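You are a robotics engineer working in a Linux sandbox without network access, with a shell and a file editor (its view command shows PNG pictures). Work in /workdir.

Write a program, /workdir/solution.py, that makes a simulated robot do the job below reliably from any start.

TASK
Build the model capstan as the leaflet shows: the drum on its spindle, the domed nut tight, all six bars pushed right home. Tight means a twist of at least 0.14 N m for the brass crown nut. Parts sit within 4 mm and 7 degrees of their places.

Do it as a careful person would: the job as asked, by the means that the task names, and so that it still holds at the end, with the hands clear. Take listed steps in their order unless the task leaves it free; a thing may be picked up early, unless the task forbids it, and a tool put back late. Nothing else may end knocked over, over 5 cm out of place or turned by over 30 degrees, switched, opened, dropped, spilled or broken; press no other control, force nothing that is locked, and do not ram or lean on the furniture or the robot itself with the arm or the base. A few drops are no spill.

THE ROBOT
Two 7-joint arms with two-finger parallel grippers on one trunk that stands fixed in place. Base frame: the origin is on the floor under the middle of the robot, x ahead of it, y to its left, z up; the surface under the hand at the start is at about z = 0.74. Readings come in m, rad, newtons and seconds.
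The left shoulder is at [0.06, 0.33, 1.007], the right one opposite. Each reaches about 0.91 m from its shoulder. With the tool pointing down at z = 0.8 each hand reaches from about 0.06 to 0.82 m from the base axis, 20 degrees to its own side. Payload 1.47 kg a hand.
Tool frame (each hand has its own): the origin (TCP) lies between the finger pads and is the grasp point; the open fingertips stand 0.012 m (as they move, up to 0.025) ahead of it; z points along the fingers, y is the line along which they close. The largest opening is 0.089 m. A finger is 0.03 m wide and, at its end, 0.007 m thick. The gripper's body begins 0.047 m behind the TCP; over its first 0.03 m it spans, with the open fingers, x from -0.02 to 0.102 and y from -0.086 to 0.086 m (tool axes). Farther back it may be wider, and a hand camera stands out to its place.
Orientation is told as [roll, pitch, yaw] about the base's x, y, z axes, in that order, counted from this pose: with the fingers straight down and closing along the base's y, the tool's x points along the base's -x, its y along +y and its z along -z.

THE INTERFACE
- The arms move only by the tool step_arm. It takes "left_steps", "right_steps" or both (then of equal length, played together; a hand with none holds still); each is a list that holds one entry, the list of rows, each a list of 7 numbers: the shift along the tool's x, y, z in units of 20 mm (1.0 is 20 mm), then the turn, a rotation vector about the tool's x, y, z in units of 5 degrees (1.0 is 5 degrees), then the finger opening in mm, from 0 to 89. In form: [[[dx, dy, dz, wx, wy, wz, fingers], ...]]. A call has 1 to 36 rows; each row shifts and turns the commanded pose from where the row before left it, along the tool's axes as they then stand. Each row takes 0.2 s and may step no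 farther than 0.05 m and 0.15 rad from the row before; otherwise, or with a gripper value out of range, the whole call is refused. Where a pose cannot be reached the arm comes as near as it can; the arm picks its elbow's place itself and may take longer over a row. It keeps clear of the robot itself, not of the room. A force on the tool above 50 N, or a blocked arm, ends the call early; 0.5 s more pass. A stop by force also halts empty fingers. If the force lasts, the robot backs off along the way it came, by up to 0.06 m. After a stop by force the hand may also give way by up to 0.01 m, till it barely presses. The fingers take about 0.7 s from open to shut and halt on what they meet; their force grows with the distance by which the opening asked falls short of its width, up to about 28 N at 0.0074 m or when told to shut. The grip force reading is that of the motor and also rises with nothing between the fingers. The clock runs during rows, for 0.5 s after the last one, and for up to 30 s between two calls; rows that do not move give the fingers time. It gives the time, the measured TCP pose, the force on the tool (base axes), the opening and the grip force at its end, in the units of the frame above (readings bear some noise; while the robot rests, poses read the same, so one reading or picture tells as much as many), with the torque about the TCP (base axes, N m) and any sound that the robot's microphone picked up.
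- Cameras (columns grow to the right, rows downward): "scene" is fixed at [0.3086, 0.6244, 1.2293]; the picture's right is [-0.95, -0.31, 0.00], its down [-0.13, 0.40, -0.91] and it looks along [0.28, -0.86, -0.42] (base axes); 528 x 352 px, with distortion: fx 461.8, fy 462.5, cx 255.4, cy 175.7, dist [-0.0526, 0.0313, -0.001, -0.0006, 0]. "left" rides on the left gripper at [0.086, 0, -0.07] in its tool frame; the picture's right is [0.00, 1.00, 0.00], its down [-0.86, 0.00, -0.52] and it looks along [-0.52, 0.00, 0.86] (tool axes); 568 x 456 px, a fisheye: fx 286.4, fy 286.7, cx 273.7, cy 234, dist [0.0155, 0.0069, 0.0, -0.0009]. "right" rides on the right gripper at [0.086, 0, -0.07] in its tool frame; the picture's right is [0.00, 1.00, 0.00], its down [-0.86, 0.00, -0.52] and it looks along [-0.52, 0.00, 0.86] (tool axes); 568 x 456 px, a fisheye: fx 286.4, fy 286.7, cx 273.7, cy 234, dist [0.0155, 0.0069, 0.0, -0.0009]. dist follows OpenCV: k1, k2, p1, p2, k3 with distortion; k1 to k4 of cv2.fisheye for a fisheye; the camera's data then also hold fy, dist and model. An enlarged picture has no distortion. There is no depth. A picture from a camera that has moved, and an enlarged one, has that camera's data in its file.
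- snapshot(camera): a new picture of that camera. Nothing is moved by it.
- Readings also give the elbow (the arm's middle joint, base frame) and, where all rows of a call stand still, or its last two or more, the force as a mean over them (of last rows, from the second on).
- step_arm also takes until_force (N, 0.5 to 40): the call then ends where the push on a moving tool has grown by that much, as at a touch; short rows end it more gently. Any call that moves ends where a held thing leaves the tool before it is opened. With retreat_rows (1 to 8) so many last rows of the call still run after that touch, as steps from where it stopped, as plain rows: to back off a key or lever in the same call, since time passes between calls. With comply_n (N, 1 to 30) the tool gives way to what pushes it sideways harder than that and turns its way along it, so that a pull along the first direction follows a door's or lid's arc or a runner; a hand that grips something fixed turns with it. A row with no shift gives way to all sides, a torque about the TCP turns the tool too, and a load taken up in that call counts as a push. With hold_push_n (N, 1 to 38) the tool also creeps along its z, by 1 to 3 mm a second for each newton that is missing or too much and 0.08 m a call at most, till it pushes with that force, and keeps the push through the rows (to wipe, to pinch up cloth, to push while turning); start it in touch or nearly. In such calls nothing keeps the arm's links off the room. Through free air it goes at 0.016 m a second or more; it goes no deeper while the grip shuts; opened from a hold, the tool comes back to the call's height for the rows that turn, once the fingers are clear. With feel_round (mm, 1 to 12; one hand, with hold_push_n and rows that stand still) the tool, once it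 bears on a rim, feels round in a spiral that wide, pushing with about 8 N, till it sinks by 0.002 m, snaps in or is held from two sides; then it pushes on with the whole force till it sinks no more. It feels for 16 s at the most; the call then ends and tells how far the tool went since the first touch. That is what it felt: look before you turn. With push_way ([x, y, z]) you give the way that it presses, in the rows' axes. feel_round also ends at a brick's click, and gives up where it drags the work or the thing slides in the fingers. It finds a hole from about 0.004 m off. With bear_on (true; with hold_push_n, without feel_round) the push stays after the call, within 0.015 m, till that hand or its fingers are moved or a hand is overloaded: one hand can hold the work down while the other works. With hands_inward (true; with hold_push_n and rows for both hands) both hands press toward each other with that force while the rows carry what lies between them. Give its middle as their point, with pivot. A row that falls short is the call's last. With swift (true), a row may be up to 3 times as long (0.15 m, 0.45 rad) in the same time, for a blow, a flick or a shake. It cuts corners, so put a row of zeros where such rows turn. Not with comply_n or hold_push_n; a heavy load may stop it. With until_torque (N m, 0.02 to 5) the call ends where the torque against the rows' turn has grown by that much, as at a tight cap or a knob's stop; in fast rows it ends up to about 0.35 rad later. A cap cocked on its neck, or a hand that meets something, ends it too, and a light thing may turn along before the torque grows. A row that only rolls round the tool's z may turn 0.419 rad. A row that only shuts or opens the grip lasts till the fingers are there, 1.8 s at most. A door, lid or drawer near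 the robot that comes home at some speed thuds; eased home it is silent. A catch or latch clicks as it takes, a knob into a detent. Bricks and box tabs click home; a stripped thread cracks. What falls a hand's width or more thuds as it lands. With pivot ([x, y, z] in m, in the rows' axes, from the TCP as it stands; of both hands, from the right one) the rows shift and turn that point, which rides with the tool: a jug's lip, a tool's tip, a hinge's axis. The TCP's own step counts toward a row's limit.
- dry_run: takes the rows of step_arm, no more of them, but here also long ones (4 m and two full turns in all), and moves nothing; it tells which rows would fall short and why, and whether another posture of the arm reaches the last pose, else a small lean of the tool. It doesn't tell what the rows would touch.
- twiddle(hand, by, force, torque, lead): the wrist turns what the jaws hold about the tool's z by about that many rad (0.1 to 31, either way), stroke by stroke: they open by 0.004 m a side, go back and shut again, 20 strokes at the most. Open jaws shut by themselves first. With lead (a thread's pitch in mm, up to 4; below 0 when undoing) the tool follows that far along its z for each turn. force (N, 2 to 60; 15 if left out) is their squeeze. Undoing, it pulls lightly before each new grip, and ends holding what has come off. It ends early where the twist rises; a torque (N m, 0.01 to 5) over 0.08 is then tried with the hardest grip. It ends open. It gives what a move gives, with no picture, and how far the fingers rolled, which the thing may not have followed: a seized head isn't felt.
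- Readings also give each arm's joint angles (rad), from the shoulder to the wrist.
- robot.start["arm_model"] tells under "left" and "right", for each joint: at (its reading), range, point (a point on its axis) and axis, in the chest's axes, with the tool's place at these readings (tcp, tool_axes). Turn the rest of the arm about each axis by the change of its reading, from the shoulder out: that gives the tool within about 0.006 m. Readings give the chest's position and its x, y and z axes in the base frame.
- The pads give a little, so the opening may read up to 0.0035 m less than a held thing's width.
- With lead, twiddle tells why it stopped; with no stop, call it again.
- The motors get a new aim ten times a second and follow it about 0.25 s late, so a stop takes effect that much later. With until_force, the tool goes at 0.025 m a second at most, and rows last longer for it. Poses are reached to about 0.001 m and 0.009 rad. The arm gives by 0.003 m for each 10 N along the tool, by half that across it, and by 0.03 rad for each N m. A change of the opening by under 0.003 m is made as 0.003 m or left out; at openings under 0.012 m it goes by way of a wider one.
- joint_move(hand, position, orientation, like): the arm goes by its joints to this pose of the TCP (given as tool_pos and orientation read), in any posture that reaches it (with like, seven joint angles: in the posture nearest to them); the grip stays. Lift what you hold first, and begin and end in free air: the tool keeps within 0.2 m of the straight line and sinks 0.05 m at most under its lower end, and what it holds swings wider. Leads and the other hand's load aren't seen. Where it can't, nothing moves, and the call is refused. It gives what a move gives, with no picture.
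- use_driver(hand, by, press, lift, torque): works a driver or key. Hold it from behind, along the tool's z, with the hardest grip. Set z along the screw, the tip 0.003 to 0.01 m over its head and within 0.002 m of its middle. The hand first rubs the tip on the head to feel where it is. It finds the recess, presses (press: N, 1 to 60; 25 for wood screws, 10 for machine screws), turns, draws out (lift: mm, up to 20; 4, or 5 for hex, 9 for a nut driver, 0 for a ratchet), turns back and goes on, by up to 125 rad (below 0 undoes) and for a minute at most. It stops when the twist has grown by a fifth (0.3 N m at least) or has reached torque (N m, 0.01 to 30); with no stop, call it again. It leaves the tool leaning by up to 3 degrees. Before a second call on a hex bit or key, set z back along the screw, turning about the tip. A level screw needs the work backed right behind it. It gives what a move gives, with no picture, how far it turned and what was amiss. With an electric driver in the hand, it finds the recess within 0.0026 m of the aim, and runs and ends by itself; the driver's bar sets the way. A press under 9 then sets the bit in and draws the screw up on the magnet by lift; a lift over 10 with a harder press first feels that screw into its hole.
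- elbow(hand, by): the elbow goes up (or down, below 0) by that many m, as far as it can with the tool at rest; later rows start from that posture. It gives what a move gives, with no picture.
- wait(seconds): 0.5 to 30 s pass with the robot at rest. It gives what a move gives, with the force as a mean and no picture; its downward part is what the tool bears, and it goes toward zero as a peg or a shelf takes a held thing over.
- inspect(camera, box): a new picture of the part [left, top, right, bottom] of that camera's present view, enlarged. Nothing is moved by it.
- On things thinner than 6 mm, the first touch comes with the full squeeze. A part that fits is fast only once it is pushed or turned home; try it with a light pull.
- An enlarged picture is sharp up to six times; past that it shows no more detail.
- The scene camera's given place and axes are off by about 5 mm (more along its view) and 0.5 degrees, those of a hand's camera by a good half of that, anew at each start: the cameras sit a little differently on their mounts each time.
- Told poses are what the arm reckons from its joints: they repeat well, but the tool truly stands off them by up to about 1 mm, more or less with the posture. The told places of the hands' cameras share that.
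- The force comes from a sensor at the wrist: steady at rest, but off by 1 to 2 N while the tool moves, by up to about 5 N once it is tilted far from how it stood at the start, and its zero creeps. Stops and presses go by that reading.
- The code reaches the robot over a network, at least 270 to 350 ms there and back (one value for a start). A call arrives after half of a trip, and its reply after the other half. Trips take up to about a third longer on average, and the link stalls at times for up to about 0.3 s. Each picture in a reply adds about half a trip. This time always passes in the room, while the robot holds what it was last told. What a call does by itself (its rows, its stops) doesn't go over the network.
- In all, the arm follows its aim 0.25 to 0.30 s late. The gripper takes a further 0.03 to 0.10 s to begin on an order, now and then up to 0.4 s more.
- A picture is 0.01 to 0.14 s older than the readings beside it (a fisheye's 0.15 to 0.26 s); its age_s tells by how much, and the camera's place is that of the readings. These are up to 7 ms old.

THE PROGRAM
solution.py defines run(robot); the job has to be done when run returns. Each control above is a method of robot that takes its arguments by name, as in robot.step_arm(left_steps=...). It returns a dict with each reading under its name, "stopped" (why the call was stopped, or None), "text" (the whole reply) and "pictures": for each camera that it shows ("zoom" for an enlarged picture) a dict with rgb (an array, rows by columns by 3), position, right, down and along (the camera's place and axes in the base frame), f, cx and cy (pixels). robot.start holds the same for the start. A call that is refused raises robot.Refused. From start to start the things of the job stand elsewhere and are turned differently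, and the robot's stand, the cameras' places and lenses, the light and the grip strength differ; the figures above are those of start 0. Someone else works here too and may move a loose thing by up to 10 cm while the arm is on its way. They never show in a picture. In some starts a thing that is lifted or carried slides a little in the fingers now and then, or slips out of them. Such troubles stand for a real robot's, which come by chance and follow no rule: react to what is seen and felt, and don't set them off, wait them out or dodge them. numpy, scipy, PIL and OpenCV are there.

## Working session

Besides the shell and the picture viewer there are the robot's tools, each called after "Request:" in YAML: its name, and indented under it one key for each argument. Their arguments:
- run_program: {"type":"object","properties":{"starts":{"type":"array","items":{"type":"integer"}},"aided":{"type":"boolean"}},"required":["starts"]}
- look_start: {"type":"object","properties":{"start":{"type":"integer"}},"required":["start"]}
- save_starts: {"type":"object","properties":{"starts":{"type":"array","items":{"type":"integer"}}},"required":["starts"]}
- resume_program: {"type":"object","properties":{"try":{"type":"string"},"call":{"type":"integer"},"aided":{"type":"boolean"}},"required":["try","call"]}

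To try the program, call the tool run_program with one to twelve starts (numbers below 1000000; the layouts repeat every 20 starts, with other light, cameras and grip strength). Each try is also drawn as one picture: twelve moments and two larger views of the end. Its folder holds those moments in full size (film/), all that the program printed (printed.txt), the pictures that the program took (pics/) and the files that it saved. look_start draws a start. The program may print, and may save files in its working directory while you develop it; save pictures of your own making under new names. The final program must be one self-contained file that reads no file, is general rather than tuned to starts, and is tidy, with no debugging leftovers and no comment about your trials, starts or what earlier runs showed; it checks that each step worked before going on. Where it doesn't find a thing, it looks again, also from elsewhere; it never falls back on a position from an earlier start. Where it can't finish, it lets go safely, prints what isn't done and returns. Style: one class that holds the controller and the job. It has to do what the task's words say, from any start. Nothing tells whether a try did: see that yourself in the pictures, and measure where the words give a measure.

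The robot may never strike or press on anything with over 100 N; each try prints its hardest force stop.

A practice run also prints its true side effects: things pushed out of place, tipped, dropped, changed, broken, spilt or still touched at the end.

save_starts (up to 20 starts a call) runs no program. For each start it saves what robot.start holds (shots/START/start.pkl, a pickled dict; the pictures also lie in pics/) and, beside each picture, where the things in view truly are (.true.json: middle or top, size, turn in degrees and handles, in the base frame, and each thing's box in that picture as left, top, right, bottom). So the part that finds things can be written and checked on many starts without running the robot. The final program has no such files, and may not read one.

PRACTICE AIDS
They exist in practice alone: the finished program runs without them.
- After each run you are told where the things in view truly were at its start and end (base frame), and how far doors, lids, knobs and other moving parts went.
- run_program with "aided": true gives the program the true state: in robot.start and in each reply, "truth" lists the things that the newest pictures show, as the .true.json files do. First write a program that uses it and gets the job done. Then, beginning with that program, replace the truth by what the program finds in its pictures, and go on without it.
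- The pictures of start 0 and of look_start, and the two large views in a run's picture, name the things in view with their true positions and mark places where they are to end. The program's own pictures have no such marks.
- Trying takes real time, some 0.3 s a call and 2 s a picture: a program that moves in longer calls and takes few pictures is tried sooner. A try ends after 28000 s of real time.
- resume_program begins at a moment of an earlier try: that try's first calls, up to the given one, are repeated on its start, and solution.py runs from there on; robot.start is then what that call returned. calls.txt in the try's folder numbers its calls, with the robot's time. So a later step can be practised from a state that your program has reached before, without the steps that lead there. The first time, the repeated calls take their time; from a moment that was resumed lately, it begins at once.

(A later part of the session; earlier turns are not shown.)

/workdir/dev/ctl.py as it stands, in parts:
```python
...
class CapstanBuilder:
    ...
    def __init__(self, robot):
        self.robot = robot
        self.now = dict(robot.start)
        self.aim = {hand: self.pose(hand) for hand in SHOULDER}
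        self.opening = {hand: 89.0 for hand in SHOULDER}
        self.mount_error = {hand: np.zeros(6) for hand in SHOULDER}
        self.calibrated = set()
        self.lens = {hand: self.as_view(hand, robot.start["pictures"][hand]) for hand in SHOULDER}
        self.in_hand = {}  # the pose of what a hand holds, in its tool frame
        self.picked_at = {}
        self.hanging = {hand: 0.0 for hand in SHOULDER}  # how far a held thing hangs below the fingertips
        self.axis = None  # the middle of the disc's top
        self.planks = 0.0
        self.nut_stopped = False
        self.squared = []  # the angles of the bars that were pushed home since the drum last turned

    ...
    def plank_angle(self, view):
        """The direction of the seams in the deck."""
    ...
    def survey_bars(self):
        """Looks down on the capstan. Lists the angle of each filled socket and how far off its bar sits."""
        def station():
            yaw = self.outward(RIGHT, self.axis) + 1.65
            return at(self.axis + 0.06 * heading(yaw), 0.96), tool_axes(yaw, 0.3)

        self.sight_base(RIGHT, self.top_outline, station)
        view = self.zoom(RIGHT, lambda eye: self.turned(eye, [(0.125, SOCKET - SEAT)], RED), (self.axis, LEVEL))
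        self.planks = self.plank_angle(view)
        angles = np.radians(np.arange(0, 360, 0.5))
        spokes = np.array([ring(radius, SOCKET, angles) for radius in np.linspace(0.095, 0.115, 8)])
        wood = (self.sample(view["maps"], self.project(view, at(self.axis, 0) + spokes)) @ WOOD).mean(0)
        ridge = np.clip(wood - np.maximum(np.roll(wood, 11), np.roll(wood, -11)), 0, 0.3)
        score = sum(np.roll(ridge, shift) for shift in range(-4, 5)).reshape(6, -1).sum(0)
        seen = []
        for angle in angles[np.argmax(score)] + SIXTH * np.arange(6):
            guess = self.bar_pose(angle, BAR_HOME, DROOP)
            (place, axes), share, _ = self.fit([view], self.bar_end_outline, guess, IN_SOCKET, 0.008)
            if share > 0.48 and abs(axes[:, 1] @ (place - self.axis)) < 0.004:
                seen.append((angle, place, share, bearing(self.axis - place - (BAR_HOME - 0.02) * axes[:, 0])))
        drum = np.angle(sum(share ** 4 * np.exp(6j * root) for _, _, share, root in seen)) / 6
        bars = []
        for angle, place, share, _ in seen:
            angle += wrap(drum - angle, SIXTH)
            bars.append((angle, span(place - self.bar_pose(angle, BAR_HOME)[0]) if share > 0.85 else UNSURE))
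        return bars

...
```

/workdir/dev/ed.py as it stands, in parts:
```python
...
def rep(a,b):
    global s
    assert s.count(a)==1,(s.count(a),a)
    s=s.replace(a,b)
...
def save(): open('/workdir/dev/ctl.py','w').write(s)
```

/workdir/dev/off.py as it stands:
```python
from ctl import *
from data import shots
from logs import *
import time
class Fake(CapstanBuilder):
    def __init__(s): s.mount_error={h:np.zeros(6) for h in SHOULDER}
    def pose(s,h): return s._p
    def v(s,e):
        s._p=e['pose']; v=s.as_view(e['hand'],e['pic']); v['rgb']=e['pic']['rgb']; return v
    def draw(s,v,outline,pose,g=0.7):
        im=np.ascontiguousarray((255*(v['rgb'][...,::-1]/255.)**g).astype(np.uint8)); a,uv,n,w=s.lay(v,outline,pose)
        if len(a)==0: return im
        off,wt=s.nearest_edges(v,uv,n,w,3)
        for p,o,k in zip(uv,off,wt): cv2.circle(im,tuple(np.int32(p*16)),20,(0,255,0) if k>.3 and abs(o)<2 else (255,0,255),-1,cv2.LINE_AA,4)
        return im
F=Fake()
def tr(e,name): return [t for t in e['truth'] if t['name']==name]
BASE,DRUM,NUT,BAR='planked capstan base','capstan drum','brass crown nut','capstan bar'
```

```bash
cd /workdir; sed -n 760,1030p dev/ctl.py; cat dev/wrap.py; cat dev/mk.sh dev/ed.py dev/ev.sh
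```

```text
            place, axes = compose(self.aim[hand], (-0.03 * UP, LEVEL))
            self.go(hand, (place, axes), self.reachable(hand, (at(place, max(place[2], CLEAR)), axes)))
        self.opening[hand] = 89

    def put_back(self, hand):
        """Sets what the hand holds down where it was picked up, and lets go."""
        if hand in self.in_hand:
            place, axes = self.picked_at[hand]
            self.travel(hand, self.holding_at(hand, (place + 0.03 * UP, axes)))
            self.touch(hand, self.holding_at(hand, (place - 0.005 * UP, axes)), 3)
        self.let_go(hand)

    def lower_on_spindle(self, hand, yaw, seat, slack):
        """Lowers the held drum or nut over the spindle, feeling for the way. Returns whether it went on."""
        def over(z):
            return self.holding_at(hand, (at(self.axis, z), turn(yaw * UP)))

        self.settle(hand, over(SPINDLE_TIP + 0.01))
        for _ in range(8):
            place, axes = self.aim[hand]
            self.touch(hand, (at(place, over(seat - 0.008)[0][2]), axes), 5, 0.003)
            if self.held(hand)[0][2] < seat + slack:
                return True
            if place[2] - self.aim[hand][0][2] < 0.0015:
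                self.follow(hand, [self.aim[hand]] * 5, hold_push_n=6, feel_round=3, push_way=(axes.T @ -UP).tolist())
        place, axes = self.aim[hand]
        self.go(hand, (at(place, over(SPINDLE_TIP + 0.02)[0][2]), axes))
        return False

    # ---------------------------------------------------------------- the job
    # Each step looks at the model, returns True if its part is built, and else does what comes next.

    def mount_drum(self):
        self.axis = self.find(LEFT, "base", self.find_base)[0]
        if self.drum_is_seated():
            self.park(LEFT)
            return True
        drum = self.calibrate(LEFT, self.drum_outline, self.find(LEFT, "drum", self.find_drum))
        drum = self.close_up(LEFT, self.drum_outline, drum, STANDING, self.drum_grasp, 0.45)[1]
        self.pick(LEFT, drum, self.drum_grasp, 89, 2 * DRUM_RADIUS)

        def yaw():
            return self.outward(LEFT, self.axis) + 0.55

        def station():
            return self.holding_at(LEFT, (at(self.axis, SPINDLE_TIP + 0.022), turn(yaw() * UP)))

        for _ in range(4):
            self.sight_base(LEFT, self.disc_outline, station)
            self.sight_held(LEFT, self.drum_outline, (0.005, 0.001, 0.005, 0.01, 0.1, 0), 0.4)
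            if self.lower_on_spindle(LEFT, yaw(), SEAT, 0.015):
                self.let_go(LEFT)
                return False
        raise RuntimeError("the drum does not go onto the spindle")

    def drum_is_seated(self):
        guess = self.axis, LEVEL
        view = self.zoom(LEFT, self.capstan_outline, guess)
        return self.fit([view], self.capstan_outline, guess, STANDING_ROUGHLY)[1] > 0.55

    def draw_near(self, nut_on):
        """Slides the base toward the right shoulder if the upright hand would not reach over it."""
        if span(self.axis - SHOULDER[RIGHT]) < REACH + 0.004:
            return False
        top, width = (NUT_TIGHT + 0.025, NUT_WIDTH) if nut_on else (SEAT + DRUM_HEIGHT - 0.004, 2 * DRUM_RADIUS)

        def grasp():
            pitch = (span(self.axis - SHOULDER[RIGHT]) - REACH) / 0.2 + 0.1
            return at(self.axis, top), tool_axes(self.outward(RIGHT, self.axis) + 0.45, -pitch)

        self.sight_base(RIGHT, self.capstan_outline, lambda: compose(grasp(), (-0.07 * UP, LEVEL)))
        place, axes = grasp()
        self.grip(RIGHT, (place, axes), 89, width)
        pull = (REACH - 0.002 - span(self.axis - SHOULDER[RIGHT])) * heading(self.outward(RIGHT, self.axis))
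        self.go(RIGHT, (place + pull, axes), step=0.004)
        self.axis = self.axis + pull
        self.let_go(RIGHT)
        return True

    def side_station(self):
        """A pose from which the fingers, even when shut, hide little of the drum."""
        yaw = self.outward(RIGHT, self.axis) + 1.4
        return at(self.axis - 0.035 * heading(yaw) + 0.075 * heading(yaw + np.pi / 2), CLEAR), tool_axes(yaw)

    def top_station(self):
        """A pose from which the drum's top shows between the open fingers."""
        return at(self.axis, CLEAR + 0.01), tool_axes(self.outward(RIGHT, self.axis) + 1.2)

    def nut_height(self):
        """The height of the nut's underside on the spindle, or None if it is not there."""
        self.sight_base(RIGHT, self.capstan_outline, self.top_station)
        guess = at(self.axis, NUT_TIGHT + 0.003), LEVEL
        view = self.zoom(RIGHT, self.nut_outline, guess, 0.008)
        pose, share, _ = self.fit([view], self.dome_outline, guess, (0.0002, 0.0002, 0.005, 0, 0, 0), 0.008)
        return pose[0][2] if share > 0.16 else None

    def mount_nut(self):
        if RIGHT not in self.calibrated:
            self.sight_base(RIGHT, self.capstan_outline, self.top_station)
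            self.draw_near(False)
            self.axis = self.calibrate(RIGHT, self.capstan_outline, (self.axis, LEVEL))[0]
        height = self.nut_height()
        if height is not None and self.nut_stopped and height < NUT_TIGHT + 0.0015:
            return True
        if self.draw_near(height is not None):
            return False
        if height is None:
            self.place_nut()
        else:
            self.turn_nut(height)
        return False

    def place_nut(self):
        self.nut_stopped = False
        nut = self.find(RIGHT, "crown nut", self.find_nut)
        nut = self.close_up(RIGHT, self.nut_outline, nut, STANDING, self.nut_grasp, 0.5)[1]
        self.pick(RIGHT, nut, self.nut_grasp, 45, NUT_WIDTH)

        def yaw():
            return self.outward(RIGHT, self.axis) + 1.2

        def station():
            return self.holding_at(RIGHT, (at(self.axis, SPINDLE_TIP + 0.02), turn(yaw() * UP)))

        for _ in range(4):
            self.sight_base(RIGHT, self.capstan_outline, station)
            self.sight_held(RIGHT, self.nut_outline, (0.001, 0.001, 0.002, 0, 0, 0), 0.15)
            if self.lower_on_spindle(RIGHT, yaw(), SPINDLE_TIP - 0.004, 0.002):
                self.let_go(RIGHT)
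                return
        raise RuntimeError("the nut does not go onto the thread")

    def turn_nut(self, height):
        """Runs the nut down; one that has jammed high up on the thread is first backed off."""
        pose = at(self.axis, height + 0.0265), tool_axes(self.outward(RIGHT, self.axis) + 1.2)
        self.opening[RIGHT] = 45
        self.travel(RIGHT, compose(pose, (-0.03 * UP, LEVEL)))
        self.grip(RIGHT, pose, 45, NUT_WIDTH)
        way = -0.3 if self.nut_stopped else 1.0
        reply = self.read(self.robot.twiddle(hand=RIGHT, by=20 * way, lead=float(np.sign(way)), torque=NUT_TWIST))
        self.nut_stopped = way > 0 and "torque" in (reply["stopped"] or "")
        self.aim[RIGHT] = self.pose(RIGHT)
        self.let_go(RIGHT)

    def bar_pose(self, angle, radius, droop=0.0):
        """A bar that points at the drum's axis along heading(angle), with its middle this far out."""
        place = at(self.axis - radius * heading(angle), SOCKET - droop * (radius - 0.02))
        return place, turn(angle * UP) @ turn([0, -droop, 0])

    def mount_bars(self):
        bars = self.survey_bars()
        taken = [angle for angle, _ in bars]
        first = self.outward(RIGHT, self.axis) + LEAST_SWING
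        in_the_way = [angle for angle in taken if 0.1 < wrap(angle - first) < SIXTH + 0.12]
        astray = [angle for angle, miss in bars if miss > (SLACK if among(angle, self.squared) else SNUG)]
        aligned = len(bars) == 6 and abs(wrap(taken[0] - self.planks, SIXTH)) < 0.08
        if aligned and not astray:
            return True
        if self.draw_near(True):
            return False
        if aligned:
            self.grip_mounted_bar(astray[0])
            self.squared.append(astray[0])
        elif len(bars) == 6:
            angle = self.grip_mounted_bar(first + (taken[0] - first) % SIXTH)
            self.turn_drum(angle, first + (self.planks - first) % SIXTH)
        elif in_the_way:
            self.turn_drum(self.grip_mounted_bar(in_the_way[0]), first)
        else:
            angle = self.insert_bar(taken)
            self.turn_drum(angle, first + (self.planks - first) % SIXTH if len(bars) == 5 else first)
        self.let_go(RIGHT)
        return False

    def grip_mounted_bar(self, angle):
        """Grips a bar in line with its socket, which squares it, and pushes it home."""
        place = self.bar_pose(angle, BAR_HOME, DROOP)[0]
        least = self.outward(RIGHT, self.axis) + LEAST_SWING - 0.01
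        ways = [tool_axes(least + (angle - least) % np.pi, side * lean)
                for lean in np.arange(0, 0.45, 0.1) for side in (-1, 1)]
        pose = min(((place - 0.015 * axes[:, 2], axes) for axes in ways),
                   key=lambda grasp: span(self.reachable(RIGHT, grasp)[0] - grasp[0]))
        self.opening[RIGHT] = 26
        self.travel(RIGHT, compose(pose, (-0.03 * UP, LEVEL)))
        self.grip(RIGHT, pose, 26, BAR_WIDTH)
        self.push_home(angle)
        return angle

    def insert_bar(self, taken):
        """Fetches a bar and pushes it home in a free socket. Returns the angle at which it went in."""
        bar = self.find(RIGHT, "next bar", self.find_bar)
        view, bar = self.close_up(RIGHT, self.bar_outline, bar, LYING, self.bar_grasp, 0.6)
        if not self.has_ends(view, bar):
            raise RuntimeError("what looked like a bar is too long")
        self.pick(RIGHT, bar, self.bar_grasp, 26, BAR_WIDTH)
        for lift in (0.0015, 0.0024, 0.0006, 0.0015, -0.0003, 0.0033):
            view = self.sight_base(RIGHT, self.capstan_outline, self.side_station)
            angle, plain = self.socket_angle(view, self.axis)
            last = self.outward(RIGHT, self.axis) + LEAST_SWING + SIXTH + 0.12
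            angle = last - (last - angle) % SIXTH
            if plain < 0.3 or among(angle, taken):
                raise RuntimeError("no free socket faces the hand")

            def along(radius):
                place, axes = self.bar_pose(angle, radius)
                return self.holding_at(RIGHT, (place + lift * UP, axes))

            self.travel(RIGHT, along(0.122))
            self.sight_held(RIGHT, self.bar_outline, (0.005, 0.0005, 0.004, 0, 0.1, 0.005), 0.4)
            self.settle(RIGHT, along(0.092))
            self.touch(RIGHT, along(BAR_HOME - 0.004), 3.5, 0.002)
            if span(self.held(RIGHT)[0] - self.axis) < BAR_HOME + 0.003:
                self.axis = at(self.held(RIGHT)[0] + BAR_HOME * heading(angle), SEAT)
                del self.in_hand[RIGHT]
                return angle
            self.go(RIGHT, along(0.1), step=0.004)
        raise RuntimeError("the bar does not go into the socket")

    def push_home(self, angle):
        place, axes = self.aim[RIGHT]
        if not self.touch(RIGHT, (place + 0.02 * heading(angle), axes), 3.5, 0.001):
            raise RuntimeError("the bar met no stop in its socket")

    def turn_drum(self, angle, goal):
        """Turns the drum by the gripped bar, a little past the goal and back to take out the play."""
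        sweep = wrap(goal - angle)
        place, axes = self.aim[RIGHT]
        arm = place - self.axis - 0.0007 * heading(angle)
        past = sweep + 0.04 * np.sign(sweep)
        steps = [*(past * (1 - np.cos(np.linspace(0, np.pi, 33))) / 2), (past + sweep) / 2, sweep, sweep]
        self.follow(RIGHT, [(self.axis + turn(step * UP) @ arm, turn(step * UP) @ axes) for step in steps])
        self.squared = []
        self.push_home(angle + sweep)

    def attempt(self, hand, name, step, rounds):
        """Repeats a step till it finds its part built, setting down what it holds after each mishap."""
        for _ in range(rounds):
            try:
                if step():
                    return True
            except (RuntimeError, self.robot.Refused) as problem:
                print(f"{name}: {problem}")
                self.recover(hand)
        return False

    def recover(self, hand):
        for action in (self.put_back, self.let_go):
            try:
                self.aim[hand] = self.pose(hand)
                return action(hand)
            except (RuntimeError, self.robot.Refused) as problem:
                print(f"letting go: {problem}")

    def build(self):
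        steps = [(RIGHT, "right arm ready", lambda: self.take_posture(RIGHT), 2),
                 (LEFT, "left arm ready", lambda: self.take_posture(LEFT), 2),
                 (LEFT, "drum on the spindle", self.mount_drum, 8),
                 (RIGHT, "nut tight", self.mount_nut, 14),
                 (RIGHT, "six bars home", self.mount_bars, 28)]
        while steps and self.attempt(*steps[0]):
            steps.pop(0)
        for hand in SHOULDER:
            self.attempt(hand, "hand clear", lambda: self.park(hand) or True, 2)
        print("not done: " + ", ".join(step[1] for step in steps) if steps else "the capstan is built")


def run(robot):
    CapstanBuilder(robot).build()


# ------------------------------------------------------------------ development logging
import pickle, sys, time, traceback
NAMES = {'capstan_outline': ('planked capstan base', SEAT), 'disc_outline': ('planked capstan base', SEAT),
         'drum_outline': ('capstan drum', -0.038), 'nut_outline': ('brass crown nut', -0.008),
         'dome_outline': ('brass crown nut', -0.008), 'top_outline': ('capstan drum', SEAT), 'bar_outline': ('capstan bar', 0), 'bar_end_outline': ('capstan bar', 0)}
LIMIT = 4
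class Logged(CapstanBuilder):
    def __init__(s, robot):
        s.log = []; s.events = []; s.T = None; s.depth = 0
        super().__init__(robot)
    def ev(s, *a):
        s.events.append('%6.1f ' % s.now['clock'] + ' '.join(str(x) for x in a))
    def read(s, r):
        super().read(r)
        if 'truth' in r and r.get('pictures'): s.T = r['truth']
        odd = [l for l in r['text'].split('\n') if not l.startswith(('clock', 'left_', 'right_', 'chest')) and 'joints allow' not in l and not r.get('pictures')]
        if odd:
            h = 'right' if 'right' in r['text'].split('clock')[0] or 'left' not in ' '.join(odd) else 'left'
            s.ev('>', sys._getframe(2).f_code.co_name, ' / '.join(l.replace('the force on the tool changed by as much as was asked; the commanded pose now', '')[:110].split('  l')[0] for l in odd), s.now[h + '_tool_pos'], s.now[h + '_force'])
        return r
    def as_view(s, hand, pic):
        v = super().as_view(hand, pic); p = dict(pic); p['rgb'] = cv2.imencode('.jpg', pic['rgb'], [1, 97, cv2.IMWRITE_JPEG_SAMPLING_FACTOR, cv2.IMWRITE_JPEG_SAMPLING_FACTOR_444])[1]
        v['n'] = len(s.log)
        s.log.append(dict(tag=sys._getframe(2).f_code.co_name + ('W' if 'dist' in pic else ''), hand=hand, pic=p, pose=s.pose(hand), width=s.now[hand + '_width'],
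                          truth=s.T, clock=s.now['clock'], error=s.mount_error[hand].copy(), fits=[]))
        return v
    def fit(s, views, outline, pose, spread, *a):
        p, q, e = super().fit(views, outline, pose, spread, *a); name = outline.__name__; who = sys._getframe(1).f_code.co_name; err = ''
        if s.T and name in NAMES:
            ts = [t for t in s.T if t['name'] == NAMES[name][0]]; z = NAMES[name][1]
            if ts:
                t = min(ts, key=lambda t: np.linalg.norm(t['centre'] - p[0])); c = np.array(t['centre']); c = at(c, z) if z > 0 else c + z * UP
                err = 'err %s tilt %s/%.1f' % ((views[0]['tool'][1].T @ (p[0] - c) * 1000).round(1), t['tilt'], np.degrees(np.arccos(min(1, abs(p[1][2, 2])))))
        s.log[views[-1]['n']]['fits'].append((name, pose, p, q, spread))
        if who != 'find_bar' and (who != 'survey_bars' or 0.3 < q < 0.9):
            s.ev('#%d' % views[-1]['n'], who, name[:-8], 'q%.2f' % q, p[0].round(4), err, (e * 1000).round(1) if len(a) > 1 else '')
        return p, q, e
    def shine(s, view, nut):
        x = super().shine(view, nut)
        if view['fisheye'] is None: s.ev('shine %.2f' % x)
        return x
    def socket_angle(s, view, axis):
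        a, q = super().socket_angle(view, axis); t = [t for t in s.T or [] if t['name'] == 'capstan drum']
        s.ev('socket q%.2f' % q, 'err %.1f' % np.degrees(wrap(a - np.radians(t[0]['yaw']), SIXTH)) if t else ''); return a, q
    def survey_bars(s):
        b = super().survey_bars(); o = s.outward(RIGHT, s.axis)
        s.ev('BARS', [(round(np.degrees(wrap(a - o))), round(float(r) * 1000, 1)) for a, r in b], 'planks %.0f' % np.degrees(s.planks), ('derr %.1f perr %.1f' % (np.degrees(wrap(b[0][0] - np.radians(s.tr('capstan drum')['yaw']), SIXTH)), np.degrees(wrap(s.planks - np.radians(s.tr('planked capstan base')['yaw']), np.pi)))) if b and s.T else ''); return b
    def tr(s, n): return [t for t in s.T if t['name'] == n][0]
    def push_home(s, a):
        p = s.pose(RIGHT)[0]; super().push_home(a); s.ev('pushed %.1f' % (np.linalg.norm(s.pose(RIGHT)[0] - p) * 1000))
    def sight_held(s, hand, *a):
        old = s.in_hand[hand]; super().sight_held(hand, *a); new = s.in_hand[hand]
        s.ev('held', (new[0] * 1000).round(1), 'slid', ((new[0] - old[0]) * 1000).round(1), np.degrees(turn_between(old[1], new[1])).round(1))
    def recover(s, hand):
        s.ev('PROBLEM', sys.exc_info()[1], [f.name for f in traceback.extract_tb(sys.exc_info()[2])][1:]); super().recover(hand)
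        s.depth += 1
        if s.depth >= LIMIT: raise KeyboardInterrupt
def run(robot):
    j = Logged(robot)
    try: j.build()
    except KeyboardInterrupt: print('dev limit')
    finally:
        pickle.dump(j.log, open('log.pkl', 'wb')); open('events.txt', 'w').write('\n'.join(j.events) + '\n')
#!/bin/bash
cd /workdir; cat dev/ctl.py dev/wrap.py $1 > solution.py; python -m pyflakes dev/ctl.py 2>/dev/null; python -c "import solution"
s=open('/workdir/dev/ctl.py').read()
def rep(a,b):
    global s
    assert s.count(a)==1,(s.count(a),a)
    s=s.replace(a,b)
def cut(a,b,new):
    global s
    i=s.index(a); j=s.index(b,i); s=s[:i]+new+s[j:]
def save(): open('/workdir/dev/ctl.py','w').write(s)
#!/bin/bash
# compact event view
grep -v "find_nut nut q0.[0-4]" /workdir/runs/$1/events.txt | sed -E 's/stopped in row ([0-9]+) \((left|right) hand\):[ a-z]*/r\1 /; s/ tilt 0\/0.0//; s/ +/ /g; s/\[ /[/g' | cut -c1-${2:-150}
```

```bash
cd /workdir/dev; cat fin.py stats.py; python - <<'E'
from ed import *
rep("        self.planks = self.plank_angle(view)\n","")
rep("""        drum = np.angle(sum(share ** 4""","""        if not seen or self.planks is None:
            self.planks = self.plank_angle(view)
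        drum = np.angle(sum(share ** 4""")
rep("        self.planks = 0.0\n","        self.planks = None  # the direction of the deck's seams, which the bars are lined up with\n")
save()
E
./mk.sh
```

```text
from off import *
import glob,sys
for f in sorted(sum([glob.glob('/workdir/runs/%s_*/log.pkl'%r) for r in sys.argv[1:]],[])):
    e=pickle.load(open(f,'rb'))[-1]
    if not e['truth']: continue
    d=tr(e,DRUM)[0]; R=[]
    for b in tr(e,BAR):
        v=np.array(b['centre'])-d['centre']; a=wrap(bearing(v)-np.radians(d['yaw']),SIXTH)
        R.append((round(span(v)*1000-66,1),round(span(v)*a*1000,1),round(np.degrees(wrap(np.radians(b['yaw']-d['yaw']),SIXTH)))))
    R=np.array(R); print(f.split('/')[-2],'rad',R[:,0],'lat',R[:,1],'yaw',R[:,2].astype(int),'worst %.1f'%np.sqrt(R[:,0]**2+R[:,1]**2+2.3**2).max())
import sys,glob,re,collections,numpy as np
Q=collections.defaultdict(list); ER=collections.defaultdict(list); sh=[]
for f in sorted(sum([glob.glob('/workdir/runs/%s_*/events.txt'%r) for r in sys.argv[1:]],[])):
    L=open(f).read().split('\n'); name=f.split('/')[-2]; tries=[]; n=0
    for i,l in enumerate(L):
        m=re.match(r'\s*\S+ #\d+ (\w+) (\w+) q(\S+) \[.*?\](?: err \[(.*?)\])?',l)
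        if m:
            e=np.array(m[4].split(),float) if m[4] else np.zeros(3)
            good=np.abs(e).max()<12
            Q[m[1],m[2],good].append((float(m[3]),name[4:].replace('start','')))
            if good and float(m[3])>0.4: ER[m[1],m[2]].append(np.abs(e).max())
            if m[1]=='find_nut' and 'shine' in L[i+1]: Q['shine','',good].append((float(L[i+1].split()[-1]),name[9:]))
        if 'socket q' in l: n+=1
        if 'BARS' in l and n: tries.append(n); n=0
    bars=[l for l in L if 'BARS' in l]
    print(name,'tries',tries,'surveys',len(bars),'feel',sum('lower_on' in l for l in L),'rmax',max(re.findall(r', (6\d\.\d)\)',bars[-1]) or [0]) if bars else '',[l.split('PROBLEM')[1].split('[')[0].strip()[:40]+'@'+l.split()[0] for l in L if 'PROBLEM' in l])
for k in sorted(Q):
    v=sorted(Q[k]); print(k,len(v),'low' if k[2] else 'high',(v[:3] if k[2] else v[::-1][:3]),'med %.2f'%v[len(v)//2][0],'maxerr %.1f'%max(ER[k[:2]]) if k[2] and ER[k[:2]] else '')
```

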